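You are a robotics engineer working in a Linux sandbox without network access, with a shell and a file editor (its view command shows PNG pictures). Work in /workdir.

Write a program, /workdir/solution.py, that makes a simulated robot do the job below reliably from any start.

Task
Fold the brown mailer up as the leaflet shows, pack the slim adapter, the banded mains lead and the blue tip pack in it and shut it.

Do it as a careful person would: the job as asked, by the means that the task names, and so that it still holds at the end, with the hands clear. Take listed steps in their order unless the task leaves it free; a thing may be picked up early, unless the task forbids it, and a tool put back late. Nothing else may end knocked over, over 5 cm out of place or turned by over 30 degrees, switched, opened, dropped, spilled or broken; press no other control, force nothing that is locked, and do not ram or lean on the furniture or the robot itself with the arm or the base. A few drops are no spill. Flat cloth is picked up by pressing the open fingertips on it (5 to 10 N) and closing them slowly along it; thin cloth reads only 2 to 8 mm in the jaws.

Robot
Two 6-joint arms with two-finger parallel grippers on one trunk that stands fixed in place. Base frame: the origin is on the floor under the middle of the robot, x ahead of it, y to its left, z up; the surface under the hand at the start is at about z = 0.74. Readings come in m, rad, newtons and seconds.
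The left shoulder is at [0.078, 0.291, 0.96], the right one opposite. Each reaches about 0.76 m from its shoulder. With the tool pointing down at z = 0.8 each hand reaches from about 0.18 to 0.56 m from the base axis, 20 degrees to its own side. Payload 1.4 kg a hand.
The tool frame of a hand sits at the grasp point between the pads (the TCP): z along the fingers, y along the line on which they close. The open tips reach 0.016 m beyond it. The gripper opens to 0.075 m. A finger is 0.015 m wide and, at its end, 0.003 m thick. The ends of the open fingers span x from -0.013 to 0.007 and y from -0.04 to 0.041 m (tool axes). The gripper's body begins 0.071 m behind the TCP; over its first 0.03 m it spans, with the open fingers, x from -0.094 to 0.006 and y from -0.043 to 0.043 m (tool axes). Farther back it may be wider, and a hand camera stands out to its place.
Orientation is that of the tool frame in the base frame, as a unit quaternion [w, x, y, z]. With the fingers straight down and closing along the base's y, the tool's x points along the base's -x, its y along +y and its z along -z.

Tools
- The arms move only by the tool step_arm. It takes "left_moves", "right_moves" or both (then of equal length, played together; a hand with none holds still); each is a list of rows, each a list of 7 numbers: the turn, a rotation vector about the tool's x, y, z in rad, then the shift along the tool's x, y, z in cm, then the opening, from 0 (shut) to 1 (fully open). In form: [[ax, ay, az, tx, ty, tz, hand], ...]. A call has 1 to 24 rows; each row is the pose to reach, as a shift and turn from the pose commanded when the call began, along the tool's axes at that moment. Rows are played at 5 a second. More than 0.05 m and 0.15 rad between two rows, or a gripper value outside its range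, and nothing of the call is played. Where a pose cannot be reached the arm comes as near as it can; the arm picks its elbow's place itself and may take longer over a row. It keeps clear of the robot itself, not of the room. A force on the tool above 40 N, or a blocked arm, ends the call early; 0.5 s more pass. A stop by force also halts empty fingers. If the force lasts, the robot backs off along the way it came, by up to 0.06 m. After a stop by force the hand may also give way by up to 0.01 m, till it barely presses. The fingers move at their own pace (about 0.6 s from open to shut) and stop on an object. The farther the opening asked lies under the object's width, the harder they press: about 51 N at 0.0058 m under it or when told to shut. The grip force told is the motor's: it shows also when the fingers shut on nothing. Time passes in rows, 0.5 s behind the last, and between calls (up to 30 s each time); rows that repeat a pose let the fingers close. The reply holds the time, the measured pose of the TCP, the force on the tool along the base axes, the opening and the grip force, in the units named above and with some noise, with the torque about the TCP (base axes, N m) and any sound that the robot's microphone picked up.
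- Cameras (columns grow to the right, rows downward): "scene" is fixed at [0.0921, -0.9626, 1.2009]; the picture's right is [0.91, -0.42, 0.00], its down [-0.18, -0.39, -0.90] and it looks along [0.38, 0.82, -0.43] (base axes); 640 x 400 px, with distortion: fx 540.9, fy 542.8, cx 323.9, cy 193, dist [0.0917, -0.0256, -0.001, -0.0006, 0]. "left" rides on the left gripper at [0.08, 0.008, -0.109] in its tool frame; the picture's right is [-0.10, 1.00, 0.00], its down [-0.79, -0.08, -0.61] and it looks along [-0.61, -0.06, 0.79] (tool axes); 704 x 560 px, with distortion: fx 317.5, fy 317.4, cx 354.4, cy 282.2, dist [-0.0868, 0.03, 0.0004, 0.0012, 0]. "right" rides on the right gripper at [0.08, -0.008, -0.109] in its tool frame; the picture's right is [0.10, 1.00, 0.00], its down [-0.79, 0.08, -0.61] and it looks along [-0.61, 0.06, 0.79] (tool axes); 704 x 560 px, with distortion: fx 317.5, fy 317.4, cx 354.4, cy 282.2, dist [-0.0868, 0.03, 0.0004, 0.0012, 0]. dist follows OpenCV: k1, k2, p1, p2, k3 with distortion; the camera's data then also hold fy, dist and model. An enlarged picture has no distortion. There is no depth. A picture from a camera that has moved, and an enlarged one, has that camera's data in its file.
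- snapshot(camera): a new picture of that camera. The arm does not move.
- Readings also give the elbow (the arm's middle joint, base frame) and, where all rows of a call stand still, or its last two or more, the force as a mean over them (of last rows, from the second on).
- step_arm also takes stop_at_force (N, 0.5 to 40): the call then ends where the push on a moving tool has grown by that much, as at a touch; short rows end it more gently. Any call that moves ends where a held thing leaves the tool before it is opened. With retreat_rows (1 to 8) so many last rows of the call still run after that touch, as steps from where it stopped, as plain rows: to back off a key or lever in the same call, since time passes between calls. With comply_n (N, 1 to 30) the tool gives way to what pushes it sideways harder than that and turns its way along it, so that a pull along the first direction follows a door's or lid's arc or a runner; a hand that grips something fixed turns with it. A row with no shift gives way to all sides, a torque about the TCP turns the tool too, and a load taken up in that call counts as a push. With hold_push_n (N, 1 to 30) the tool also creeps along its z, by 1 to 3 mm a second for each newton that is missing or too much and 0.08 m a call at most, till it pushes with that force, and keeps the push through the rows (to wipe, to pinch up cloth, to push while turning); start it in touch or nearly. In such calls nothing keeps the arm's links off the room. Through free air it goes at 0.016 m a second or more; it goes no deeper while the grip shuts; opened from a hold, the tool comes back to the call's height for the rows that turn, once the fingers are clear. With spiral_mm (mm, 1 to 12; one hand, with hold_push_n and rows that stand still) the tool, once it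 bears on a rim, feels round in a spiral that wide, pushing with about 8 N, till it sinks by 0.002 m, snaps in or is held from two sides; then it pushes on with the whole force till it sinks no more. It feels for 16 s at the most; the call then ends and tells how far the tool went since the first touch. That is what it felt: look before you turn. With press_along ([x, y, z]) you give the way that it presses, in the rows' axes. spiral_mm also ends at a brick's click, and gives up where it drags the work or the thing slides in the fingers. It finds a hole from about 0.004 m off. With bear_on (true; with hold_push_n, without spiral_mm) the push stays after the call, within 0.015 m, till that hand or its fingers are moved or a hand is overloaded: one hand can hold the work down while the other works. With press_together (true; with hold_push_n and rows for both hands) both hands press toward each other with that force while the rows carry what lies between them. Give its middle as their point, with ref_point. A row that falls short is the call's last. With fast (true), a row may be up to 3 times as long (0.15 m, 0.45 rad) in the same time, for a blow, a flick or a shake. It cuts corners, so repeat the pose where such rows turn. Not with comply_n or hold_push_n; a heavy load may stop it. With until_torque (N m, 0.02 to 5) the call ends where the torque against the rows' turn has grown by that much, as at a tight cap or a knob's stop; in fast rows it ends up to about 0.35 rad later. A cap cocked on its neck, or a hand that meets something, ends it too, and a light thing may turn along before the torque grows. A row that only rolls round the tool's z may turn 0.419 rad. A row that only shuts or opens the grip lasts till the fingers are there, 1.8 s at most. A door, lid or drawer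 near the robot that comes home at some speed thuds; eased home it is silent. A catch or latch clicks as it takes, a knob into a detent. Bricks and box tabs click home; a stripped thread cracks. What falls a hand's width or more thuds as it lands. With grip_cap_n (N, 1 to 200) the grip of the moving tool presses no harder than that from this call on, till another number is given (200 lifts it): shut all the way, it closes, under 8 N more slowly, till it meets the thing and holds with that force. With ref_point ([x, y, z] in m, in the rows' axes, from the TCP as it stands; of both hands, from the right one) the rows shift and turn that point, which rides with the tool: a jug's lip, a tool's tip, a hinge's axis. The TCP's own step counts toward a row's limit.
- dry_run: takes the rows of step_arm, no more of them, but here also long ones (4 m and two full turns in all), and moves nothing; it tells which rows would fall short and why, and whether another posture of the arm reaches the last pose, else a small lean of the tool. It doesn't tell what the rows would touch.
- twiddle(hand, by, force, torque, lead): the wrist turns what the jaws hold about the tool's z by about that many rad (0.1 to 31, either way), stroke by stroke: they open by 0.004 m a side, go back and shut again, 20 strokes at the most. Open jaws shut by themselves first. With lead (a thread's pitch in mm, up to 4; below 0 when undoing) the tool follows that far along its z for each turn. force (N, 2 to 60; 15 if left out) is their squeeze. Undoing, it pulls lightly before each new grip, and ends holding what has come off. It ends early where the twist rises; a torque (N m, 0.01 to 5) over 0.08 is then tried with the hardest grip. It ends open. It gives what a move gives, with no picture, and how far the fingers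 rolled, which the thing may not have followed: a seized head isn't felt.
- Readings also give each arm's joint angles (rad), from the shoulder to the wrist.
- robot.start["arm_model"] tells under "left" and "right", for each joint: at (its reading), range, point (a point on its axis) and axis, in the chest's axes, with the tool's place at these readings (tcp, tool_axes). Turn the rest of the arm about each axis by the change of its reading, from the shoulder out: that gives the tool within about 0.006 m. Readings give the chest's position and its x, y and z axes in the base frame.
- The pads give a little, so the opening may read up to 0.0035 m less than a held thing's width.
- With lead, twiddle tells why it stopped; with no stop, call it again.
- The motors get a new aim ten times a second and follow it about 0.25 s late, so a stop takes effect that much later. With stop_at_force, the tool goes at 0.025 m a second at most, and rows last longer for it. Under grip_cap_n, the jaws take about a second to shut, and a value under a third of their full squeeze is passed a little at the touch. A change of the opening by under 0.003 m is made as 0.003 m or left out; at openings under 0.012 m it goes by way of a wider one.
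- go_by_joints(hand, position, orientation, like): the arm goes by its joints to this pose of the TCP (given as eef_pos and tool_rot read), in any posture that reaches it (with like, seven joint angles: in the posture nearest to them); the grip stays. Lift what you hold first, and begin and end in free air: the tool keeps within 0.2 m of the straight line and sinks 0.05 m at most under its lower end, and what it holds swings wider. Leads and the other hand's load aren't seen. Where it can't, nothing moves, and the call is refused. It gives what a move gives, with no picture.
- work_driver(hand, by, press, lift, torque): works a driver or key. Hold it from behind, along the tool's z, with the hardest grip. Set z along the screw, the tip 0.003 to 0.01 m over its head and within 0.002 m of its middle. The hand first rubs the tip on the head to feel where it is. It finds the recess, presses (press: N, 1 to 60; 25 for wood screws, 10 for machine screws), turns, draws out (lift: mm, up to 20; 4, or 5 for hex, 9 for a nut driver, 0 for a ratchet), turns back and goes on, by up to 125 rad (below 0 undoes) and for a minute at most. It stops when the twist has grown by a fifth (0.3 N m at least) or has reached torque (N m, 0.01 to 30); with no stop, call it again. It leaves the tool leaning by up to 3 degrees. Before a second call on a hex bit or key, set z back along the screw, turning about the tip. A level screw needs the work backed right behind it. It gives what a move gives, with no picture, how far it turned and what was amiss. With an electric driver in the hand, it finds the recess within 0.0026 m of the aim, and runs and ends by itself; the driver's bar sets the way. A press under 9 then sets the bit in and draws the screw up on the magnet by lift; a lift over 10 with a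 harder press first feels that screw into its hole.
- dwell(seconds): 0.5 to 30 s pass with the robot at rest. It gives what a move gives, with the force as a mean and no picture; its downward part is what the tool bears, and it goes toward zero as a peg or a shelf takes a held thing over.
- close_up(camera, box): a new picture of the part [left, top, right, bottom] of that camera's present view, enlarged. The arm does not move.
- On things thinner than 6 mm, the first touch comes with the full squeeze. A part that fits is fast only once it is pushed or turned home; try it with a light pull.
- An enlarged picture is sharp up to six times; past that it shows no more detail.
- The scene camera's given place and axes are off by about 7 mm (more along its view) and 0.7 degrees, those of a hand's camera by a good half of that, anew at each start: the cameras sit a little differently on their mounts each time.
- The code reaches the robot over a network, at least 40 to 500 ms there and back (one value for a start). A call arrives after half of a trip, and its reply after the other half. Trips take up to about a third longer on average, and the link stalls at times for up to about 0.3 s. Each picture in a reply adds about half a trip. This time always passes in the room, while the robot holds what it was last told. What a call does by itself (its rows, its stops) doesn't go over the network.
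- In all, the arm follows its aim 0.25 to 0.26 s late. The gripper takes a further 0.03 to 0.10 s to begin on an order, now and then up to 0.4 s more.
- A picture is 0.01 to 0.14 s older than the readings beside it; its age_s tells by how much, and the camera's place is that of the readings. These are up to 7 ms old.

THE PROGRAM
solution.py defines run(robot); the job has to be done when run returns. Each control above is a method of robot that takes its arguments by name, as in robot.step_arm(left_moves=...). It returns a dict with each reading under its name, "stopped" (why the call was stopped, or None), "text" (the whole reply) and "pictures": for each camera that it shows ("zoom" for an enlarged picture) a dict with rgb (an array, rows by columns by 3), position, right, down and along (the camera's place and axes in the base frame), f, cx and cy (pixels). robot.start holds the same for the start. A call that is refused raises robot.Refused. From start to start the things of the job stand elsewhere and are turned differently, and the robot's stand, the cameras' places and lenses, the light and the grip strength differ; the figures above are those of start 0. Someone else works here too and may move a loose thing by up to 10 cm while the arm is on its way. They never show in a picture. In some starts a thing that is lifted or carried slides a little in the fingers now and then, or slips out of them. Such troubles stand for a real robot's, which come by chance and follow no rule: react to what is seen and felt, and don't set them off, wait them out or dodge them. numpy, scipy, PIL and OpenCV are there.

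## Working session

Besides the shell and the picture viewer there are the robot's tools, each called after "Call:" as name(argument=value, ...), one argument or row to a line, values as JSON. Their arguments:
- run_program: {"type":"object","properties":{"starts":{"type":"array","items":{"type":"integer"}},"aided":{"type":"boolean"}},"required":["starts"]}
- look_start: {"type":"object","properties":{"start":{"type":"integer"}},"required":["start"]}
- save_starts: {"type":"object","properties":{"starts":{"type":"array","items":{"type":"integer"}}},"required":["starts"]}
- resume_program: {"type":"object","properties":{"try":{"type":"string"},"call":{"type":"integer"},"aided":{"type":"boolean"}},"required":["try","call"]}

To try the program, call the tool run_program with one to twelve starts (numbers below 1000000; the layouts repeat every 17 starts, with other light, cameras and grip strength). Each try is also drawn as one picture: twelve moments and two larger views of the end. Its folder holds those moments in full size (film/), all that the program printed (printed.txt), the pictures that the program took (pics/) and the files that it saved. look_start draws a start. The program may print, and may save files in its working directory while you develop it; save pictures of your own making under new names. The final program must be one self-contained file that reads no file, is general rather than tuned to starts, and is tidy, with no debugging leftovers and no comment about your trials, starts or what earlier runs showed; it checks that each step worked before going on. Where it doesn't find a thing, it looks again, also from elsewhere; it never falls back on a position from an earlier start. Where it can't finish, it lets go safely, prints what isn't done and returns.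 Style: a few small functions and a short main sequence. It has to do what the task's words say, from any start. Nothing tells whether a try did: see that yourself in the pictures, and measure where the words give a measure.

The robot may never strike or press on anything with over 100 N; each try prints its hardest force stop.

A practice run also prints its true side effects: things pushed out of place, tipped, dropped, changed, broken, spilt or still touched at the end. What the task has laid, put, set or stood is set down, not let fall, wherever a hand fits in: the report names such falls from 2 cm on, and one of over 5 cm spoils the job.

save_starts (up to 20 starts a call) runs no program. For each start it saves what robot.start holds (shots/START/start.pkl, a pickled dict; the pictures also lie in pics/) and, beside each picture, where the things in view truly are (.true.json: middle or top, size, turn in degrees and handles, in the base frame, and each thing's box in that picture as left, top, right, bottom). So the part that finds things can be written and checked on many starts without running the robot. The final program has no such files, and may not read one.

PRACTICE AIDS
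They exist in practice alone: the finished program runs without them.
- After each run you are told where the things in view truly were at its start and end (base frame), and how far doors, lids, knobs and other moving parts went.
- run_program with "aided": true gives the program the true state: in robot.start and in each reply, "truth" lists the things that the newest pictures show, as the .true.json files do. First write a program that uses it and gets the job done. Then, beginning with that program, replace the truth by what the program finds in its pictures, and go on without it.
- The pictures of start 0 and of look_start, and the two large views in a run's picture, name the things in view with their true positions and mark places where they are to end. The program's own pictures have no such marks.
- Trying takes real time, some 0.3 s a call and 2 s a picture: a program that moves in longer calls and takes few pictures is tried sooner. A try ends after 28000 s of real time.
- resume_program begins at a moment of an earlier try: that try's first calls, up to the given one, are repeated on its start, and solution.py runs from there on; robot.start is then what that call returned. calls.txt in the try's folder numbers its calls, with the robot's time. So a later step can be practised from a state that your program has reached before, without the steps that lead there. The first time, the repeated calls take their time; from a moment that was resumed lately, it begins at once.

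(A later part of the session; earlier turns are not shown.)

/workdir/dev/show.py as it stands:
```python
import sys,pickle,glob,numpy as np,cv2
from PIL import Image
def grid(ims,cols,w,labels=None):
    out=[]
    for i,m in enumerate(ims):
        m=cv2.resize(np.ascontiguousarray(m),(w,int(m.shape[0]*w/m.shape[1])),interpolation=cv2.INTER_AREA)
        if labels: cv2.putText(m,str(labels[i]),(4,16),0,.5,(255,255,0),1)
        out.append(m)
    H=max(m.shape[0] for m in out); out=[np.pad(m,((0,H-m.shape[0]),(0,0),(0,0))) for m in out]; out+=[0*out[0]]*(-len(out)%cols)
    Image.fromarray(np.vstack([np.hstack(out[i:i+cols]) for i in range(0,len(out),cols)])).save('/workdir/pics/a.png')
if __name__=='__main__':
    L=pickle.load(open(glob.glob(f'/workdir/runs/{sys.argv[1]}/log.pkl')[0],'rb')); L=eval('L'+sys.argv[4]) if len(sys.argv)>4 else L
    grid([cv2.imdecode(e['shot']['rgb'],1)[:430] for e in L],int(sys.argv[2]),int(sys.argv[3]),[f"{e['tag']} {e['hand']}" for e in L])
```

Call:
run_program(
  starts=[20,32,27,19,25,26],
  aided=true,
)

```text
start 20: the program ran to its end; ended at 974 s after 501 calls; force stops 0; side effects: none; picture: runs/114_start20/film.png
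truly, at the start (base frame, m): brown mailer middle [0.364, 0.133, 0.741], turned -55.0 degrees; slim adapter middle [0.296, 0.535, 0.753], turned -3.0 degrees; brown mailer inside top [0.368, 0.135, 0.743], turned -55.0 degrees; banded mains lead middle [0.319, 0.426, 0.749], turned 30.0 degrees; blue tip pack middle [0.304, -0.165, 0.749], turned 117.0 degrees; brown mailer left inner wall middle [0.244, 0.307, 0.741], turned to 0.0 degrees (shut 90.0, open 0.0); brown mailer left wall top middle [0.265, 0.276, 0.741], turned to 0.0 degrees (shut 90.0, open 0.0); brown mailer left back ear middle [0.371, 0.294, 0.741], turned to 0.0 degrees (shut 90.0, open 0.0); brown mailer left outer wall middle [0.286, 0.246, 0.741], turned to 0.0 degrees (shut 90.0, open 0.0); leaflet middle [0.582, -0.33, 0.873], turned -99.0 degrees; brown mailer left lid wing middle [0.458, 0.34, 0.741], turned to 0.0 degrees (shut 90.0, open 0.0); brown mailer left front ear middle [0.212, 0.183, 0.741], turned to -0.0 degrees (shut 90.0, open 0.0); brown mailer back wall middle [0.445, 0.189, 0.741], turned to -0.0 degrees (shut 90.0, open 0.0); brown mailer lid middle [0.524, 0.243, 0.741], turned to -0.0 degrees (shut 90.0, open 0.0); tape measure middle [0.395, 0.625, 0.773], turned -20.0 degrees; brown mailer front wall middle [0.284, 0.077, 0.741], turned to 0.0 degrees (shut 90.0, open 0.0)
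truly, at the end (base frame, m): brown mailer right wall top middle [0.356, -0.026, 0.81], turned to 81.5 degrees (shut 90.0, open 0.0); brown mailer left wall top middle [0.365, 0.174, 0.81], turned to 81.8 degrees (shut 90.0, open 0.0); brown mailer right front ear middle [0.32, -0.025, 0.775], turned to 89.6 degrees (shut 90.0, open 0.0); brown mailer right outer wall middle [0.356, -0.03, 0.776], turned to 89.7 degrees (shut 90.0, open 0.0); brown mailer right lid wing middle [0.357, -0.016, 0.782], turned to 95.0 degrees (shut 90.0, open 0.0); brown mailer right inner wall middle [0.356, -0.023, 0.777], turned to 97.9 degrees (shut 90.0, open 0.0); brown mailer left front ear middle [0.33, 0.175, 0.775], turned to 89.6 degrees (shut 90.0, open 0.0); brown mailer left outer wall middle [0.366, 0.177, 0.776], turned to 89.7 degrees (shut 90.0, open 0.0); brown mailer left lid wing middle [0.366, 0.163, 0.782], turned to 95.0 degrees (shut 90.0, open 0.0); brown mailer left inner wall middle [0.365, 0.17, 0.777], turned to 97.5 degrees (shut 90.0, open 0.0); brown mailer lid middle [0.361, 0.074, 0.807], turned to 91.1 degrees (shut 90.0, open 0.0); brown mailer front wall middle [0.296, 0.077, 0.775], turned to 89.3 degrees (shut 90.0, open 0.0); brown mailer tuck flap middle [0.299, 0.077, 0.774], turned to 88.5 degrees (shut 90.0, open 0.0); brown mailer back wall middle [0.424, 0.071, 0.776], turned to 91.0 degrees (shut 90.0, open 0.0); leaflet middle [0.582, -0.33, 0.873], turned -99.0 degrees; sticky notes middle [0.59, 0.49, 0.765], turned -104.0 degrees
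truly, parts that move: brown mailer left inner wall turns from 90 (shut) to 0 (open) degrees: 0 at the start, -1.5 to 108.6 on the way, 97.5 at the end; brown mailer left wall top turns from 90 (shut) to 0 (open) degrees: 0 at the start, -1 to 98.8 on the way, 81.8 at the end; brown mailer left back ear turns from 90 (shut) to 0 (open) degrees: 0 at the start, -0.1 to 172 on the way, 89.6 at the end; brown mailer left outer wall turns from 90 (shut) to 0 (open) degrees: 0 at the start, -0.1 to 90.4 on the way, 89.7 at the end; brown mailer left lid wing turns from 90 (shut) to 0 (open) degrees: 0 at the start, 0 to 172 on the way, 95 at the end; brown mailer left front ear turns from 90 (shut) to 0 (open) degrees: -0 at the start, -76.7 to 161.5 on the way, 89.6 at the end; brown mailer back wall turns from 90 (shut) to 0 (open) degrees: -0 at the start, -0.1 to 91.1 on the way, 91 at the end; brown mailer lid turns from 90 (shut) to 0 (open) degrees: -0 at the start, -3.6 to 91.1 on the way, 91.1 at the end
cal 0.9 | set lead 28 0,0,15,0 ok off -2,-2,0 tilt0 | set pack 43 180,0,15,0 ok off 6,-1,0 tilt0 | drag 43,-31,-35 | cal 0.8 | drag 6,-12,-5 | cal 0.9
station 365,80 at 369,81,-88 gauge 6,3,1 [8, 8, 8]
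2 riw14 | 3 rbe14 | 4 liw16 | 5 f-6 lbe14 !f0 | 6 f12 | 7 f42 | 7#1 f88 rfe-36 lfe-38 | 8 f81 rfe86 | 9 f76 lfe87 | 10 f88 | 11 rbe94 | 12 lbe94 | 13 b89 ERR -3,6,0 | STOP 316 2 (right hand): the held thing left the tool; the comma | 321 click, click | 13 row90 rwt72 riw90 moved 2,-6,-4 !riw99 | 14 b90 !riw100 | 365 click, click | 14 low90 lwt80 liw86 !riw98 !liw98 | set adapter 390 0,-25,15,0 ok off 4,-2,-1 tilt0 | 15  !riw98 !liw98 | set lead 409 0,-25,15,0 ok off 0,-1,-3 tilt0 | 16  !riw98 !liw98 | set pack 429 180,0,15,0 ok off -1,-1,0 tilt0 | 17  !riw98 !liw98 RELOOK | 18 rwg59 lwg61 !riw98 !liw98 | 19 rwg96 lwg92 !riw98 !liw98 | 20 t60 !t68 !riw98 !liw98 | 21 l95 t98 !l88 !t92 !riw98 !liw98 | 22 l91 !t88 !riw98 !liw98
The mailer is folded, packed and shut.
t 972 calls 501 real 1046

start 32: the program ran to its end; ended at 731 s after 474 calls; force stops 1, the hardest at 40 N; side effects: none; picture: runs/114_start32/film.png
truly, at the start (base frame, m): brown mailer middle [0.364, 0.13, 0.741], turned -119.0 degrees; slim adapter middle [0.307, 0.48, 0.753], turned -176.0 degrees; brown mailer inside top [0.367, 0.128, 0.743], turned -119.0 degrees; banded mains lead middle [0.466, 0.464, 0.749], turned 108.0 degrees; blue tip pack middle [0.368, -0.137, 0.749], turned 19.0 degrees; brown mailer right outer wall middle [0.297, 0.009, 0.741], turned to 0.0 degrees (shut 90.0, open 0.0); brown mailer right front ear middle [0.217, 0.064, 0.741], turned to -0.0 degrees (shut 90.0, open 0.0); brown mailer right wall top middle [0.279, -0.023, 0.741], turned to 0.0 degrees (shut 90.0, open 0.0); brown mailer right inner wall middle [0.261, -0.056, 0.741], turned to 0.0 degrees (shut 90.0, open 0.0); brown mailer front wall middle [0.278, 0.177, 0.741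], turned to 0.0 degrees (shut 90.0, open 0.0); brown mailer right back ear middle [0.386, -0.03, 0.741], turned to 0.0 degrees (shut 90.0, open 0.0); brown mailer back wall middle [0.45, 0.082, 0.741], turned to -0.0 degrees (shut 90.0, open 0.0); brown mailer left front ear middle [0.341, 0.289, 0.741], turned to -0.0 degrees (shut 90.0, open 0.0); brown mailer right lid wing middle [0.478, -0.067, 0.741], turned to 0.0 degrees (shut 90.0, open 0.0); brown mailer left outer wall middle [0.43, 0.25, 0.741], turned to 0.0 degrees (shut 90.0, open 0.0); brown mailer left wall top middle [0.448, 0.283, 0.741], turned to 0.0 degrees (shut 90.0, open 0.0)
truly, at the end (base frame, m): brown mailer middle [0.364, 0.089, 0.741], turned -95.0 degrees; slim adapter middle [0.376, 0.136, 0.756], turned 172.0 degrees; brown mailer inside top [0.368, 0.089, 0.743], turned -95.0 degrees; banded mains lead middle [0.368, 0.087, 0.752], turned -5.0 degrees; blue tip pack middle [0.385, -0.36, 0.749], turned 0.0 degrees; brown mailer right lid wing middle [0.421, -0.033, 0.873], turned to 0.1 degrees (shut 90.0, open 0.0); brown mailer left lid wing middle [0.44, 0.201, 0.873], turned to 0.2 degrees (shut 90.0, open 0.0); brown mailer left wall top middle [0.372, 0.189, 0.81], turned to 81.6 degrees (shut 90.0, open 0.0); brown mailer right wall top middle [0.356, -0.011, 0.81], turned to 81.2 degrees (shut 90.0, open 0.0); brown mailer left outer wall middle [0.373, 0.192, 0.776], turned to 89.6 degrees (shut 90.0, open 0.0); brown mailer left inner wall middle [0.372, 0.185, 0.777], turned to 97.7 degrees (shut 90.0, open 0.0); brown mailer right front ear middle [0.321, -0.008, 0.775], turned to 89.6 degrees (shut 90.0, open 0.0); brown mailer right outer wall middle [0.356, -0.014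, 0.776], turned to 89.7 degrees (shut 90.0, open 0.0); brown mailer right inner wall middle [0.357, -0.007, 0.777], turned to 98.1 degrees (shut 90.0, open 0.0); brown mailer tuck flap middle [0.434, 0.084, 0.965], turned to -0.0 degrees (shut 90.0, open 0.0); brown mailer left back ear middle [0.408, 0.186, 0.774], turned to 89.6 degrees (shut 90.0, open 0.0)
truly, parts that move: brown mailer right outer wall turns from 90 (shut) to 0 (open) degrees: 0 at the start, -0.1 to 90.4 on the way, 89.7 at the end; brown mailer right front ear turns from 90 (shut) to 0 (open) degrees: -0 at the start, -75.7 to 166.8 on the way, 89.6 at the end; brown mailer right wall top turns from 90 (shut) to 0 (open) degrees: 0 at the start, -1.2 to 99.4 on the way, 81.2 at the end; brown mailer right inner wall turns from 90 (shut) to 0 (open) degrees: 0 at the start, 0 to 110.1 on the way, 98.1 at the end; brown mailer front wall turns from 90 (shut) to 0 (open) degrees: 0 at the start, 0 to 160.7 on the way, 89.4 at the end; brown mailer right back ear turns from 90 (shut) to 0 (open) degrees: 0 at the start, -0.1 to 172 on the way, 89.6 at the end; brown mailer back wall turns from 90 (shut) to 0 (open) degrees: -0 at the start, -0.1 to 89.8 on the way, 89.6 at the end; brown mailer left front ear turns from 90 (shut) to 0 (open) degrees: -0 at the start, -75.7 to 169.9 on the way, 89.6 at the end
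cal 0.4 | close_in failed adapter 20 309,480,4>386,430,1 | set adapter 35 0,-25,15,0 ok off -2,2,180 tilt0 | set lead 50 0,-25,15,0 ok off -6,-5,-2 tilt0 | set pack 65 0,0,15,0 ok off -5,-1,0 tilt0 | drag 45,24,29 | cal 0.5 | drag 12,0,6 | cal 0.7
station 365,80 at 370,83,-92 gauge 4,2,0 [8, 10, 10]
2 riw14 | 3 rbe13 | 4 liw18 | 5 lbe14 | STOP 161 5 (right hand): the force on the tool passed its limit 
prise_front: stopped in row 5 (right hand): the force on the tool passed its limit at 40 N (the readings are from after the stop); the commanded pose is now the measured one
6 f-1 | 6#1 f10 | 7 f42 | 7#1 f85 rfe-36 lfe-35 | 8 f81 rfe87 | 9 f76 lfe88 | 10 f86 | 11 rbe91 | 12 lbe92 | 13 b88 | 355 click, click | 13 row90 rwt80 riw80 moved -4,-1,-3 !riw99 | 14 b90 !riw100 | 397 click, click | 14 low90 lwt79 liw98 !riw98 | set adapter 423 0,-25,15,0 ok off 4,-2,180 tilt0 | 15  !riw98 | set lead 442 0,-25,15,0 NO off 2,3,0 tilt0 | 16  !riw98
Stopped because the banded mains lead was not found. The mailer is not packed, not shut.
t 731 calls 474 real 801

start 27: the program ran to its end; ended at 979 s after 593 calls; force stops 0; side effects: none; picture: runs/114_start27/film.png
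truly, at the start (base frame, m): brown mailer middle [0.269, 0.052, 0.741], turned -103.0 degrees; slim adapter middle [0.318, 0.469, 0.753], turned 101.0 degrees; brown mailer inside top [0.273, 0.051, 0.743], turned -103.0 degrees; banded mains lead middle [0.508, 0.243, 0.749], turned 123.0 degrees; blue tip pack middle [0.32, -0.291, 0.749], turned 89.0 degrees; brown mailer left inner wall middle [0.317, 0.258, 0.741], turned to 0.0 degrees (shut 90.0, open 0.0); brown mailer right outer wall middle [0.238, -0.082, 0.741], turned to 0.0 degrees (shut 90.0, open 0.0); brown mailer left wall top middle [0.309, 0.222, 0.741], turned to 0.0 degrees (shut 90.0, open 0.0); brown mailer back wall middle [0.365, 0.03, 0.741], turned to -0.0 degrees (shut 90.0, open 0.0); brown mailer right back ear middle [0.334, -0.095, 0.741], turned to 0.0 degrees (shut 90.0, open 0.0); brown mailer front wall middle [0.174, 0.074, 0.741], turned to 0.0 degrees (shut 90.0, open 0.0); brown mailer right wall top middle [0.23, -0.119, 0.741], turned to 0.0 degrees (shut 90.0, open 0.0); brown mailer left outer wall middle [0.3, 0.186, 0.741], turned to 0.0 degrees (shut 90.0, open 0.0); brown mailer right front ear middle [0.146, -0.052, 0.741], turned to -0.0 degrees (shut 90.0, open 0.0); brown mailer left back ear middle [0.392, 0.155, 0.741], turned to 0.0 degrees (shut 90.0, open 0.0); brown mailer right inner wall middle [0.221, -0.154, 0.741], turned to 0.0 degrees (shut 90.0, open 0.0)
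truly, at the end (base frame, m): brown mailer middle [0.346, 0.079, 0.741], turned -89.0 degrees; slim adapter middle [0.351, 0.128, 0.756], turned -1.0 degrees; brown mailer inside top [0.35, 0.079, 0.743], turned -89.0 degrees; banded mains lead middle [0.347, 0.078, 0.752], turned 0.0 degrees; blue tip pack middle [0.333, 0.029, 0.752], turned 179.0 degrees; brown mailer right lid wing middle [0.389, -0.007, 0.873], turned to 102.3 degrees (shut 90.0, open 0.0); brown mailer left lid wing middle [0.385, 0.166, 0.873], turned to 102.3 degrees (shut 90.0, open 0.0); brown mailer right wall top middle [0.349, -0.022, 0.81], turned to 80.8 degrees (shut 90.0, open 0.0); brown mailer left wall top middle [0.344, 0.179, 0.81], turned to 81.7 degrees (shut 90.0, open 0.0); brown mailer right front ear middle [0.313, -0.022, 0.774], turned to 89.6 degrees (shut 90.0, open 0.0); brown mailer right outer wall middle [0.349, -0.025, 0.776], turned to 89.7 degrees (shut 90.0, open 0.0); brown mailer left front ear middle [0.309, 0.178, 0.774], turned to 89.6 degrees (shut 90.0, open 0.0); brown mailer left outer wall middle [0.344, 0.182, 0.776], turned to 89.6 degrees (shut 90.0, open 0.0); brown mailer right inner wall middle [0.349, -0.018, 0.777], turned to 98.5 degrees (shut 90.0, open 0.0); brown mailer left inner wall middle [0.344, 0.175, 0.777], turned to 97.6 degrees (shut 90.0, open 0.0); brown mailer tuck flap middle [0.412, 0.08, 0.965], turned to 1.3 degrees (shut 90.0, open 0.0)
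truly, parts that move: brown mailer left inner wall turns from 90 (shut) to 0 (open) degrees: 0 at the start, 0 to 106.4 on the way, 97.6 at the end; brown mailer right outer wall turns from 90 (shut) to 0 (open) degrees: 0 at the start, -0.1 to 90.4 on the way, 89.7 at the end; brown mailer left wall top turns from 90 (shut) to 0 (open) degrees: 0 at the start, -1.2 to 99.4 on the way, 81.7 at the end; brown mailer back wall turns from 90 (shut) to 0 (open) degrees: -0 at the start, -0.1 to 90.3 on the way, 90.1 at the end; brown mailer right back ear turns from 90 (shut) to 0 (open) degrees: 0 at the start, -0.1 to 172 on the way, 89.6 at the end; brown mailer front wall turns from 90 (shut) to 0 (open) degrees: 0 at the start, 0 to 160.7 on the way, 89.2 at the end; brown mailer right wall top turns from 90 (shut) to 0 (open) degrees: 0 at the start, -1.2 to 98 on the way, 80.8 at the end; brown mailer left outer wall turns from 90 (shut) to 0 (open) degrees: 0 at the start, -0.1 to 90.4 on the way, 89.6 at the end
cal 0.5 | set adapter 29 0,-25,15,0 ok off -3,-1,0 tilt0 | set lead 44 180,-25,15,0 ok off 1,3,0 tilt0 | set lead 59 0,-25,15,0 ok off -6,2,-3 tilt0 | set pack 74 180,0,15,0 ok off 3,5,0 tilt0 | drag -49,77,14 | cal 0.7 | drag 3,3,5 | cal 0.6 | drag 1,0,3 | cal 0.7
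station 365,80 at 368,80,-92 gauge 11,-2,-1 [8, 10, 10, 10]
2 riw15 | 3 rbe11 | 4 liw16 | 5 lbe15 | 6 f10 | 7 f41 | 7#1 f86 rfe-36 lfe-35 | 8 f81 rfe84 | 9 f74 lfe86 | 10 f86 | 11 rbe46 | 11#1 rbe90 | 12 lbe92 | 13 b89 | STOP 390 2 (right hand): the held thing left the tool; the comma | 395 click, click | 13 row90 rwt62 riw96 | 14 b90 | STOP 436 2 (left hand): the held thing left the tool; the comman | 439 click, click | 14 low90 lwt69 liw99 | set adapter 468 0,-25,15,0 ok off 2,0,-2 tilt0 | 15  | set lead 488 0,-25,15,0 ok off -3,2,0 tilt0 | 16  | set pack 508 180,0,15,0 ok off -2,-1,-1 tilt0 | 17  | 18 rwg56 lwg58 | 19 lwg94 !rwg94 | 19#1 lwg98 !rwg98 | 19#2 lwg98 !rwg100 | 19#3 lwg103 !rwg102 | 19#4 lwg102 !rwg102
Stopped because the right wing would not fold. The mailer is not shut.
t 978 calls 593 real 1099

start 19: the program ran to its end; ended at 959 s after 534 calls; force stops 0; side effects: none; picture: runs/114_start19/film.png
truly, at the start (base frame, m): brown mailer middle [0.336, -0.009, 0.741], turned -95.0 degrees; slim adapter middle [0.247, 0.276, 0.753], turned 60.0 degrees; brown mailer inside top [0.339, -0.01, 0.743], turned -95.0 degrees; banded mains lead middle [0.398, 0.32, 0.749], turned 82.0 degrees; blue tip pack middle [0.345, -0.441, 0.749], turned 60.0 degrees; brown mailer left outer wall middle [0.347, 0.128, 0.741], turned to 0.0 degrees (shut 90.0, open 0.0); brown mailer left front ear middle [0.25, 0.127, 0.741], turned to -0.0 degrees (shut 90.0, open 0.0); brown mailer left wall top middle [0.351, 0.165, 0.741], turned to 0.0 degrees (shut 90.0, open 0.0); brown mailer left inner wall middle [0.354, 0.201, 0.741], turned to 0.0 degrees (shut 90.0, open 0.0); brown mailer right front ear middle [0.228, -0.129, 0.741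], turned to -0.0 degrees (shut 90.0, open 0.0); brown mailer right outer wall middle [0.324, -0.146, 0.741], turned to 0.0 degrees (shut 90.0, open 0.0); brown mailer front wall middle [0.238, -0.001, 0.741], turned to 0.0 degrees (shut 90.0, open 0.0); brown mailer right wall top middle [0.32, -0.184, 0.741], turned to 0.0 degrees (shut 90.0, open 0.0); brown mailer left back ear middle [0.443, 0.11, 0.741], turned to 0.0 degrees (shut 90.0, open 0.0); brown mailer right inner wall middle [0.317, -0.22, 0.741], turned to 0.0 degrees (shut 90.0, open 0.0); brown mailer right back ear middle [0.421, -0.146, 0.741], turned to 0.0 degrees (shut 90.0, open 0.0)
truly, at the end (base frame, m): brown mailer right wall top middle [0.373, -0.026, 0.81], turned to 81.1 degrees (shut 90.0, open 0.0); brown mailer left wall top middle [0.369, 0.174, 0.81], turned to 82.8 degrees (shut 90.0, open 0.0); brown mailer right front ear middle [0.337, -0.027, 0.775], turned to 89.6 degrees (shut 90.0, open 0.0); brown mailer right outer wall middle [0.373, -0.029, 0.776], turned to 89.7 degrees (shut 90.0, open 0.0); brown mailer right lid wing middle [0.374, -0.014, 0.782], turned to 97.9 degrees (shut 90.0, open 0.0); brown mailer right inner wall middle [0.373, -0.022, 0.777], turned to 98.2 degrees (shut 90.0, open 0.0); brown mailer left front ear middle [0.334, 0.174, 0.775], turned to 89.6 degrees (shut 90.0, open 0.0); brown mailer left outer wall middle [0.369, 0.178, 0.776], turned to 89.6 degrees (shut 90.0, open 0.0); brown mailer left lid wing middle [0.371, 0.162, 0.782], turned to 98.5 degrees (shut 90.0, open 0.0); brown mailer left inner wall middle [0.369, 0.17, 0.777], turned to 96.6 degrees (shut 90.0, open 0.0); brown mailer lid middle [0.372, 0.074, 0.807], turned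 to 91.5 degrees (shut 90.0, open 0.0); brown mailer front wall middle [0.307, 0.073, 0.775], turned to 89.3 degrees (shut 90.0, open 0.0); brown mailer tuck flap middle [0.31, 0.073, 0.774], turned to 88.1 degrees (shut 90.0, open 0.0); brown mailer back wall middle [0.435, 0.075, 0.776], turned to 90.6 degrees (shut 90.0, open 0.0); tape measure middle [0.395, 0.525, 0.773], turned -20.0 degrees; sticky notes middle [0.59, 0.39, 0.765], turned -104.0 degrees
truly, parts that move: brown mailer left outer wall turns from 90 (shut) to 0 (open) degrees: 0 at the start, -0.1 to 90.4 on the way, 89.6 at the end; brown mailer left front ear turns from 90 (shut) to 0 (open) degrees: -0 at the start, -75.7 to 162.6 on the way, 89.6 at the end; brown mailer left wall top turns from 90 (shut) to 0 (open) degrees: 0 at the start, -0.4 to 98.8 on the way, 82.8 at the end; brown mailer left inner wall turns from 90 (shut) to 0 (open) degrees: 0 at the start, 0 to 100.9 on the way, 96.6 at the end; brown mailer right front ear turns from 90 (shut) to 0 (open) degrees: -0 at the start, -75.7 to 166 on the way, 89.6 at the end; brown mailer right outer wall turns from 90 (shut) to 0 (open) degrees: 0 at the start, -0.1 to 90.4 on the way, 89.7 at the end; brown mailer front wall turns from 90 (shut) to 0 (open) degrees: 0 at the start, 0 to 160.7 on the way, 89.3 at the end; brown mailer right wall top turns from 90 (shut) to 0 (open) degrees: 0 at the start, -0.7 to 95.5 on the way, 81.1 at the end
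cal 0.5 | set adapter 28 0,25,5,0 ok off -4,5,-1 tilt0 | set lead 43 0,-25,15,0 ok off -2,3,-4 tilt0 | set lead 58 0,-25,15,0 ok off -4,3,-4 tilt0 | set lead 73 0,-25,15,0 ok off -4,3,-6 tilt0 | set lead 88 0,-25,15,0 ok off -4,2,-5 tilt0 | drag -98,15,7 | cal 0.7
station 365,80 at 367,70,-90 gauge 5,-7,-1 [8, 10]
2 riw16 | 3 rbe10 | 4 liw15 | 5 lbe12 | 6 f10 | 7 f41 | 7#1 f87 rfe-36 lfe-36 | 8 f82 rfe88 | 9 f75 lfe86 | 10 f87 | 11 rbe92 | 12 lbe92 | 13 b90 ERR -4,3,0 | STOP 335 5 (right hand): the held thing left the tool; the comma | STOP 338 2 (right hand): the held thing left the tool; the comma | 343 click, click | 13 row90 rwt71 riw91 moved 3,1,-2 !riw99 | 14 b90 !riw100 | 387 click, click | 14 low90 lwt66 liw98 moved 3,6,0 !riw98 | set adapter 413 0,-25,15,0 ok off 2,-3,0 tilt0 | 15  !riw98 | set lead 433 180,-25,15,0 ok off -2,-2,-1 tilt0 | 16  !riw98 | set pack 452 0,0,15,0 ok off 4,1,0 tilt0 | 17  !riw98 | 18 rwg61 lwg58 !riw98 | 19 lwg92 !riw98 !rwg94 | 19#1 rwg98 lwg98 !riw98 | 20 t58 !riw98 | 21 l102 t96 moved -2,8,0 !l91 !t89 !riw98 | 22 l90 t104 !t88 !riw98
The mailer is folded, packed and shut.
t 958 calls 534 real 1032

start 25: the program ran to its end; ended at 849 s after 509 calls; force stops 0; side effects: none; picture: runs/114_start25/film.png
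truly, at the start (base frame, m): brown mailer middle [0.428, 0.16, 0.741], turned -78.0 degrees; slim adapter middle [0.454, 0.442, 0.753], turned -30.0 degrees; brown mailer inside top [0.432, 0.161, 0.743], turned -78.0 degrees; banded mains lead middle [0.571, 0.463, 0.749], turned 120.0 degrees; blue tip pack middle [0.37, -0.227, 0.749], turned 23.0 degrees; brown mailer right front ear middle [0.361, 0.013, 0.741], turned to -0.0 degrees (shut 90.0, open 0.0); brown mailer front wall middle [0.332, 0.139, 0.741], turned to 0.0 degrees (shut 90.0, open 0.0); brown mailer right outer wall middle [0.457, 0.026, 0.741], turned to 0.0 degrees (shut 90.0, open 0.0); brown mailer right wall top middle [0.465, -0.011, 0.741], turned to 0.0 degrees (shut 90.0, open 0.0); brown mailer right inner wall middle [0.473, -0.047, 0.741], turned to 0.0 degrees (shut 90.0, open 0.0); brown mailer left front ear middle [0.306, 0.265, 0.741], turned to -0.0 degrees (shut 90.0, open 0.0); tape measure middle [0.495, 0.625, 0.773], turned -20.0 degrees; brown mailer right back ear middle [0.55, 0.055, 0.741], turned to 0.0 degrees (shut 90.0, open 0.0); brown mailer back wall middle [0.524, 0.181, 0.741], turned to -0.0 degrees (shut 90.0, open 0.0); brown mailer left outer wall middle [0.398, 0.294, 0.741], turned to 0.0 degrees (shut 90.0, open 0.0); fifteen volt lead middle [0.375, 0.895, 0.743]
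truly, at the end (base frame, m): brown mailer left wall top middle [0.369, 0.17, 0.81], turned to 82.0 degrees (shut 90.0, open 0.0); brown mailer right wall top middle [0.367, -0.03, 0.81], turned to 84.9 degrees (shut 90.0, open 0.0); brown mailer left front ear middle [0.334, 0.17, 0.775], turned to 89.6 degrees (shut 90.0, open 0.0); brown mailer left lid wing middle [0.37, 0.16, 0.782], turned to 93.3 degrees (shut 90.0, open 0.0); brown mailer left outer wall middle [0.37, 0.173, 0.776], turned to 89.6 degrees (shut 90.0, open 0.0); brown mailer right front ear middle [0.331, -0.03, 0.775], turned to 89.6 degrees (shut 90.0, open 0.0); brown mailer left inner wall middle [0.369, 0.166, 0.777], turned to 97.3 degrees (shut 90.0, open 0.0); brown mailer right outer wall middle [0.367, -0.034, 0.776], turned to 89.6 degrees (shut 90.0, open 0.0); brown mailer right lid wing middle [0.368, -0.02, 0.782], turned to 94.1 degrees (shut 90.0, open 0.0); brown mailer right inner wall middle [0.367, -0.026, 0.777], turned to 94.5 degrees (shut 90.0, open 0.0); brown mailer lid middle [0.369, 0.07, 0.807], turned to 91.2 degrees (shut 90.0, open 0.0); brown mailer front wall middle [0.304, 0.071, 0.775], turned to 89.3 degrees (shut 90.0, open 0.0); brown mailer tuck flap middle [0.307, 0.071, 0.774], turned to 88.4 degrees (shut 90.0, open 0.0); brown mailer back wall middle [0.432, 0.069, 0.776], turned to 90.9 degrees (shut 90.0, open 0.0); leaflet middle [0.697, -0.325, 0.873], turned -98.0 degrees
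truly, parts that move: brown mailer right front ear turns from 90 (shut) to 0 (open) degrees: -0 at the start, -76.1 to 160.7 on the way, 89.6 at the end; brown mailer front wall turns from 90 (shut) to 0 (open) degrees: 0 at the start, 0 to 160.8 on the way, 89.3 at the end; brown mailer right outer wall turns from 90 (shut) to 0 (open) degrees: 0 at the start, -0.1 to 90.4 on the way, 89.6 at the end; brown mailer right wall top turns from 90 (shut) to 0 (open) degrees: 0 at the start, -1 to 99.1 on the way, 84.9 at the end; brown mailer right inner wall turns from 90 (shut) to 0 (open) degrees: 0 at the start, 0 to 110 on the way, 94.5 at the end; brown mailer left front ear turns from 90 (shut) to 0 (open) degrees: -0 at the start, -76.1 to 163.1 on the way, 89.6 at the end; brown mailer right back ear turns from 90 (shut) to 0 (open) degrees: 0 at the start, 0 to 172 on the way, 89.6 at the end; brown mailer back wall turns from 90 (shut) to 0 (open) degrees: -0 at the start, -0.1 to 91.1 on the way, 90.9 at the end
cal 0.4 | set adapter 28 180,-25,15,0 ok off 6,-6,-179 tilt0 | set lead 43 180,-25,15,-8 ok off 7,2,4 tilt0 | set pack 58 0,0,15,0 ok off -3,2,0 tilt0 | drag 80,-90,-12 | cal 0.7 | drag 10,-13,-1 | cal 0.6
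station 368,60 at 372,62,-90 gauge 10,-4,-1 [8, 10, 10]
2 riw16 | 3 rbe16 | 4 liw16 | 5 lbe17 | 6 f14 | 7 f40 | 7#1 f85 rfe-37 lfe-36 | 8 rfe85 | 9 f74 lfe86 | 10 f86 | 11 rbe91 | 12 lbe92 | 13 b89 | 333 click, click | 13 row90 rwt74 riw86 !riw95 | 14 b90 !riw96 | 377 click, click | 14 low90 lwt76 liw90 !riw94 !liw98 | set adapter 401 180,-25,15,0 ok off 0,4,178 tilt0 | 15  !riw94 !liw98 | set lead 420 180,-25,15,0 ok off 4,2,-2 tilt0 | 16  !riw94 !liw98 | set pack 440 0,0,15,0 ok off -2,0,0 tilt0 | 17  !riw94 !liw98 | 18 rwg56 lwg58 !riw94 !liw98 | 19 rwg96 lwg93 !riw94 !liw98 | 20 t58 !t64 !riw94 !liw98 | 21 l94 t101 !l88 !t92 !riw94 !liw97 | 22 l90 !t88 !riw94 !liw97
The mailer is folded, packed and shut.
t 849 calls 509 real 951

start 26: the program ran to its end; ended at 50 s after 41 calls; force stops 0; side effects: none; picture: runs/114_start26/film.png
truly, at the start (base frame, m): brown mailer middle [0.352, -0.076, 0.741], turned -104.0 degrees; slim adapter middle [0.37, 0.348, 0.753], turned -65.0 degrees; brown mailer inside top [0.356, -0.077, 0.743], turned -104.0 degrees; banded mains lead middle [0.645, 0.092, 0.749], turned 14.0 degrees; blue tip pack middle [0.432, -0.449, 0.749], turned -12.0 degrees; brown mailer right outer wall middle [0.319, -0.21, 0.741], turned to 0.0 degrees (shut 90.0, open 0.0); brown mailer right back ear middle [0.415, -0.225, 0.741], turned to 0.0 degrees (shut 90.0, open 0.0); brown mailer right wall top middle [0.31, -0.246, 0.741], turned to 0.0 degrees (shut 90.0, open 0.0); brown mailer back wall middle [0.447, -0.1, 0.741], turned to -0.0 degrees (shut 90.0, open 0.0); brown mailer right front ear middle [0.227, -0.178, 0.741], turned to -0.0 degrees (shut 90.0, open 0.0); brown mailer right inner wall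 middle [0.301, -0.282, 0.741], turned to 0.0 degrees (shut 90.0, open 0.0); brown mailer front wall middle [0.257, -0.053, 0.741], turned to 0.0 degrees (shut 90.0, open 0.0); brown mailer right lid wing middle [0.514, -0.237, 0.741], turned to 0.0 degrees (shut 90.0, open 0.0); brown mailer left front ear middle [0.289, 0.072, 0.741], turned to -0.0 degrees (shut 90.0, open 0.0); brown mailer lid middle [0.541, -0.123, 0.741], turned to -0.0 degrees (shut 90.0, open 0.0); brown mailer left outer wall middle [0.385, 0.057, 0.741], turned to 0.0 degrees (shut 90.0, open 0.0)
truly, at the end (base frame, m): brown mailer middle [0.352, -0.076, 0.741], turned -104.0 degrees; slim adapter middle [0.37, 0.348, 0.753], turned -65.0 degrees; brown mailer inside top [0.356, -0.077, 0.743], turned -104.0 degrees; banded mains lead middle [0.645, 0.092, 0.749], turned 14.0 degrees; blue tip pack middle [0.432, -0.449, 0.749], turned -12.0 degrees; brown mailer right outer wall middle [0.319, -0.21, 0.741], turned to 0.0 degrees (shut 90.0, open 0.0); brown mailer right wall top middle [0.31, -0.246, 0.741], turned to 0.0 degrees (shut 90.0, open 0.0); brown mailer left inner wall middle [0.403, 0.129, 0.741], turned to 0.0 degrees (shut 90.0, open 0.0); brown mailer right back ear middle [0.415, -0.225, 0.741], turned to 0.0 degrees (shut 90.0, open 0.0); brown mailer left wall top middle [0.394, 0.093, 0.741], turned to 0.0 degrees (shut 90.0, open 0.0); brown mailer right inner wall middle [0.301, -0.282, 0.741], turned to 0.0 degrees (shut 90.0, open 0.0); brown mailer right front ear middle [0.227, -0.178, 0.741], turned to -0.0 degrees (shut 90.0, open 0.0); brown mailer left front ear middle [0.289, 0.072, 0.741], turned to -0.0 degrees (shut 90.0, open 0.0); brown mailer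 left outer wall middle [0.385, 0.057, 0.741], turned to 0.0 degrees (shut 90.0, open 0.0); brown mailer back wall middle [0.447, -0.1, 0.741], turned to -0.0 degrees (shut 90.0, open 0.0); brown mailer front wall middle [0.257, -0.053, 0.741], turned to 0.0 degrees (shut 90.0, open 0.0)
truly, parts that move: brown mailer right outer wall turns from 90 (shut) to 0 (open) degrees: 0 at the start, 0 to 0 on the way, 0 at the end; brown mailer right back ear turns from 90 (shut) to 0 (open) degrees: 0 at the start, 0 to 0 on the way, 0 at the end; brown mailer right wall top turns from 90 (shut) to 0 (open) degrees: 0 at the start, 0 to 0 on the way, 0 at the end; brown mailer back wall turns from 90 (shut) to 0 (open) degrees: -0 at the start, -0 to -0 on the way, -0 at the end; brown mailer right front ear turns from 90 (shut) to 0 (open) degrees: -0 at the start, -0 to -0 on the way, -0 at the end; brown mailer right inner wall turns from 90 (shut) to 0 (open) degrees: 0 at the start, 0 to 0 on the way, 0 at the end; brown mailer front wall turns from 90 (shut) to 0 (open) degrees: 0 at the start, 0 to 0 on the way, 0 at the end; brown mailer right lid wing turns from 90 (shut) to 0 (open) degrees: 0 at the start, 0 to 0 on the way, 0 at the end
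Stopped because the flat blank was not found. The mailer is not folded, not packed, not shut.
t 50 calls 41 real 77
```

```bash
cd /workdir; cat src/d_vision.py; cd dev; python3 show.py 114_start26 4 320 0:8 >/dev/null
```

```text
# ---------------------------------------------------------------- pictures

CELL = 4.                                   # mm a cell of the table's map
MAP_X, MAP_Y = np.arange(100, 780, CELL), np.arange(-660, 680, CELL)
FINGER_HULL = [(x, y, z) for z, back, wedge in ((17, 4, -7), (-37, 15, -50), (-60, 24, -97))
               for x in (7, wedge) for y in (0, back)]


class Picture:
    """A hand camera's picture, with the joint readings at which it was taken."""

    def __init__(self, hand, shot):
        self.hand, self.joints, self.width, self.shot = hand, hand.joints(), hand.width, shot
        colour = cv2.GaussianBlur(shot['rgb'].astype(np.float32), (0, 0), .8) + 1
        self.grey = colour.mean(2)
        self.warm = (colour[..., 0] - colour[..., 2]) / (colour[..., 0] + colour[..., 2])
        self.green = colour[..., 1] / self.grey - 1
        self.clear = self.unhidden()

    def camera(self, errors=None):
        return self.hand.pose(self.joints, errors) @ self.hand.mount(errors)

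    def project(self, points, camera):
        x, y, depth = np.moveaxis(carry(inv(camera), points), -1, 0)
        x, y = (np.clip(a / np.maximum(depth, 1), -3, 3) for a in (x, y))
        (k1, k2, p1, p2, k3), r2, shot = self.shot['dist'], x * x + y * y, self.shot
        stretch = 1 + r2 * (k1 + r2 * (k2 + r2 * k3))
        return np.stack([shot['f'] * (x * stretch + 2 * p1 * x * y + p2 * (r2 + 2 * x * x)) + shot['cx'],
                         shot['fy'] * (y * stretch + 2 * p2 * x * y + p1 * (r2 + 2 * y * y)) + shot['cy']], -1)

    def unhidden(self):
        """1 where the hand's own fingers and body are not in the way."""
        clear = np.ones(self.grey.shape, np.uint8)
        for sign in 1, -1:
            hull = self.project((np.array(FINGER_HULL) + self.width / 2 * Y) * (1, sign, 1) - TIP[:3, 3], self.hand.mount())
            cv2.fillConvexPoly(clear, cv2.convexHull(hull.astype(np.int32)), 0)
        clear[int(.7 * len(clear)):] = 0
        return cv2.erode(clear, np.ones((13, 13), np.uint8), borderValue=0).astype(np.float32)

    def from_above(self, image, height, xs=MAP_X, ys=MAP_Y):
        """An image of this camera, laid on a level plane at this height over the table."""
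        grid = np.stack(np.broadcast_arrays(xs[:, None], ys, TABLE + height), -1)
        return sample(image, self.project(grid, self.camera()))

    def brownness(self):
        """1 on card and 0 on the grey table, whatever the light."""
        return np.clip((self.warm - .04) / .16, 0, 1) * (np.abs(self.green) < .09)


def sample(image, pixels):
    return cv2.remap(image, pixels.astype(np.float32), None, cv2.INTER_LINEAR)


def snapshot(hand):
    return Picture(hand, hand.cell.call('snapshot', camera=hand.name)['pictures'][hand.name])


def best_match(evidence, stencil, yaws):
    """Where on the map a stencil fits best, and turned how: its score and its pose."""
    found, half = [], len(stencil) // 2
    for yaw in yaws:
        rotation = turn(Z, yaw)[:2, :2]
        turned = cv2.warpAffine(stencil, np.c_[rotation, half - rotation @ (half, half)], stencil.shape[:2],
                                flags=cv2.WARP_INVERSE_MAP + cv2.INTER_LINEAR)
        score = np.atleast_3d(cv2.filter2D(evidence, -1, turned, borderType=cv2.BORDER_CONSTANT)).sum(2)
        i, j = np.unravel_index(score.argmax(), score.shape)
        found.append((score[i, j], MAP_X[i], MAP_Y[j], yaw))
    score, *place = max(found)
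    return score, on_table(*place)


def sum_within(image, shapes):
    """The sum of an image within the convex hulls of these sets of pixels."""
    mask = np.zeros(image.shape, np.uint8)
    for pixels in shapes:
        cv2.fillConvexPoly(mask, cv2.convexHull(np.round(8 * pixels).astype(np.int32)), 1, shift=3)
    return cv2.mean(image, mask)[0] * cv2.countNonZero(mask)


def climb(score, x, steps, halvings):
    """Go uphill from x, one coordinate at a time, with ever smaller steps."""
    best = score(x)
    for _ in range(halvings + 1):
        before = -np.inf
        while best > before:
            before = best
            for step in np.r_[np.diag(steps), -np.diag(steps)]:
                if (found := score(x + step)) > best:
                    x, best = x + step, found
        steps = steps / 2
    return x


# ---------------------------------------------------------------- finding the mailer

Sighting = namedtuple('Sighting', 'picture camera weight')   # a camera's pose in the flat blank's frame
TIP_CORNERS = (6.5, -39, 2), (6.5, 39, 2)
ERROR_SIZES = np.repeat([10, .012, .05, .05, 4, .006], 3)


def rim(panel, spacing=5):
    """Points round a panel, and the directions that lead out of it there."""
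    points, outward = [], []
    for a, b in zip(panel.corners, np.roll(panel.corners, -1, 0)):
        count = int(norm(b - a) / spacing) + 1
        points += [(*(a + (b - a) * (k + .5) / count), CARD / 2) for k in range(count)]
        outward += [np.cross((*(b - a) / norm(b - a), 0), Z)] * count
    return np.array(points), np.array(outward)


RIMS = {name: rim(panel) for name, panel in PANELS.items()}
RIM_POINTS, RIM_OUTWARD = (np.vstack(part) for part in zip(*RIMS.values()))
RIM_PANEL = np.repeat(np.arange(len(RIMS)), [len(points) for points, _ in RIMS.values()])


def blank_stencil():
    """The flat blank on the map's grid: 1 inside it and -1 in a belt round it."""
    half = int(360 / CELL)
    inside = np.zeros((2 * half + 1,) * 2, np.float32)
    for panel in PANELS.values():
        cv2.fillPoly(inside, [np.round(np.array(panel.corners)[:, ::-1] / CELL + half).astype(np.int32)], 1)
    return 2 * inside - cv2.dilate(inside, np.ones((17, 17), np.uint8))


def find_blank(pictures):
    """The flat blank's rough pose."""
    evidence = sum(p.from_above((2 * p.brownness() - 1) * p.clear, CARD) for p in pictures)
    return best_match(np.clip(evidence, -2, 2), blank_stencil(), range(0, 360, 4))[1]


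def folded(points, panels, angles):
    """Where points of the flat blank, on the panels with these numbers, lie in the mailer's frame."""
    poses = panel_poses(angles)
    poses = np.array([poses[name] for name in PANELS])[panels]
    return np.einsum('nij,nj->ni', poses[:, :3, :3], points) + poses[:, :3, 3]


def outline(picture, camera, angles):
    """The rim points that lie on the mailer's outline in a picture: points, panels, pixels and outward directions."""
    def pixels(offset):
        return picture.project(folded(RIM_POINTS + offset, RIM_PANEL, angles), camera)

    middle, faces = pixels(0), (pixels(-CARD / 2 * Z), pixels(CARD / 2 * Z))
    along = pixels(np.cross(Z, RIM_OUTWARD)) - middle
    normal = along[:, ::-1] * (1, -1) / (norm(along, axis=1)[:, None] + 1e-9)
    normal *= np.sign(np.sum(normal * (pixels(RIM_OUTWARD) - middle), 1))[:, None]
    upper = np.sum(normal * (faces[1] - middle), 1)[:, None] > 0
    covered = np.zeros_like(picture.grey)
    for number in range(len(PANELS)):
        hull = cv2.convexHull(np.vstack([face[RIM_PANEL == number] for face in faces]).astype(np.float32))
        cv2.fillConvexPoly(covered, np.round(hull).astype(np.int32), 1)
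    edge = np.where(upper, faces[1], faces[0])
    beyond = edge[:, None] + normal[:, None] * np.array([[2.5], [4]])
    keep = (sample(covered, beyond).max(1) < .3) & (sample(picture.clear, beyond).min(1) > .9)
    points = RIM_POINTS + np.where(upper, 1, -1) * CARD / 2 * Z
    return points[keep], RIM_PANEL[keep], edge[keep], normal[keep]


def edges_seen(picture, camera, angles, reach):
    """The outline's points for which an end of the card is seen within `reach` pixels, with the pixels where it is."""
    points, panels, edge, normal = outline(picture, camera, angles)
    if not len(points):
        return points, panels, edge, normal
    steps = np.arange(-reach - 1.5, reach + 2, .5)
    lines = edge[:, None] + normal[:, None] * steps[:, None]
    brown, clear = sample(picture.brownness(), lines), sample(picture.clear, lines)
    fall = (brown[:, :-6] - brown[:, 6:]) * (clear[:, 3:-3] > .9)
    near = np.abs(np.arange(fall.shape[1]) - fall.argmax(1)[:, None]) <= 4
    weight = np.clip(fall, 1e-6, 1) ** 2 * near
    seen = edge + normal * (weight @ steps[3:-3] / weight.sum(1))[:, None]
    keep = fall.max(1) > .4
    return points[keep], panels[keep], seen[keep], normal[keep]


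def sight_blank(picture, blank, reaches):
    """Fit the camera to the flat blank's outline; None if too little of it is found."""
    camera = inv(blank) @ picture.camera()
    for reach in reaches:
        points, _, seen, normal = edges_seen(picture, camera, {}, reach)

        def misses(x):
            return np.r_[np.sum((picture.project(points, camera @ nudge(x)) - seen) * normal, 1), x[:3] / 50, 5 * x[3:]]

        fit = least_squares(misses, np.zeros(6), loss='cauchy', f_scale=max(.5, reach / 6), x_scale=[10] * 3 + [.03] * 3)
        camera = camera @ nudge(fit.x)
    if np.sum(np.abs(fit.fun) < 1.2) < max(80, .7 * len(outline(picture, camera, {})[0])):
        return None
    scatter = 4 * inv(fit.jac.T @ fit.jac) + np.diag([.4] * 3 + [.0015] * 3) ** 2
    return Sighting(picture, camera, np.linalg.cholesky(inv(scatter)).T)


def fingertips(pictures):
    """The pixels of the two open fingertips, which are dark in all of a hand's pictures."""
    grey, first, tips = np.max([p.grey for p in pictures], 0), pictures[0], []
    for u, v in first.project(TIP_CORNERS, first.hand.mount()):
        us, vs = np.arange(u - 40, u + 40, .25), np.arange(v - 30, v + 40, .25)
        patch = sample(grey, np.stack(np.meshgrid(us, vs), -1))
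        parts, _ = ndimage.label(patch < (np.percentile(patch, 4) + np.percentile(patch, 60)) / 2)
        rows, columns = np.nonzero(parts == np.bincount(parts[-1])[1:].argmax() + 1)
        tips.append((us[columns[rows < rows.min() + 10]].mean(), vs[rows.min()]))
    return np.array(tips)


def calibrate(cell, rounds):
    """Fit the arms' and cameras' errors to rounds of sightings, in each of which the blank lay still.

    Sets the mailer's pose to that of the last round and returns that round's typical misfit, 1 being normal.
    """
    pictures = {hand: [s.picture for sightings in rounds for s in sightings if s.picture.hand is hand]
                for hand in cell.hands}
    if not all(pictures.values()):
        raise Trouble('a hand did not see the blank')
    tips = {hand: fingertips(pictures[hand]) for hand in cell.hands}
    guesses = [sightings[0].picture.camera() @ inv(sightings[0].camera) for sightings in rounds]

    def unpack(x):
        blanks = [on_table(*(guess[:2, 3] + 10 * shift[:2]), heading(guess) + shift[2])
                  for guess, shift in zip(guesses, x[36:].reshape(-1, 3))]
        return dict(zip(cell.hands, x[:36].reshape(2, 18) * ERROR_SIZES)), blanks

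    def misses(x):
        errors, blanks = unpack(x)
        parts = [x[:36]]
        parts += [(pictures[h][0].project(TIP_CORNERS, h.mount(errors[h])) - tips[h]).ravel() / .4 for h in cell.hands]
        for blank, sightings in zip(blanks, rounds):
            for picture, camera, weight in sightings:
                miss = inv(blank @ camera) @ picture.camera(errors[picture.hand])
                parts.append(weight @ np.r_[miss[:3, 3], unspin(miss[:3, :3])])
        return np.concatenate(parts)

    start = np.r_[cell.left.errors / ERROR_SIZES, cell.right.errors / ERROR_SIZES, np.zeros(3 * len(rounds))]
    fit = least_squares(misses, start, loss='soft_l1', f_scale=3, max_nfev=12)
    errors, blanks = unpack(fit.x)
    for hand in cell.hands:
        hand.errors = errors[hand]
        for picture in pictures[hand]:
            picture.clear = picture.unhidden()
    cell.mailer.pose = blanks[-1]
    return np.sqrt(np.mean(fit.fun[-6 * len(rounds[-1]):] ** 2))


def sight_all(pictures, blank, reaches=(40, 25, 15, 8, 4, 3)):
    return list(filter(None, (sight_blank(picture, blank, reaches) for picture in pictures)))Traceback (most recent call last):
  File "/workdir/dev/show.py", line 12, in <module>
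    L=pickle.load(open(glob.glob(f'/workdir/runs/{sys.argv[1]}/log.pkl')[0],'rb')); L=eval('L'+sys.argv[4]) if len(sys.argv)>4 else L
                                                                                      ~~~~^^^^^^^^^^^^^^^^^
  File "<string>", line 1
    L0:8
      ^
SyntaxError: invalid syntax
```

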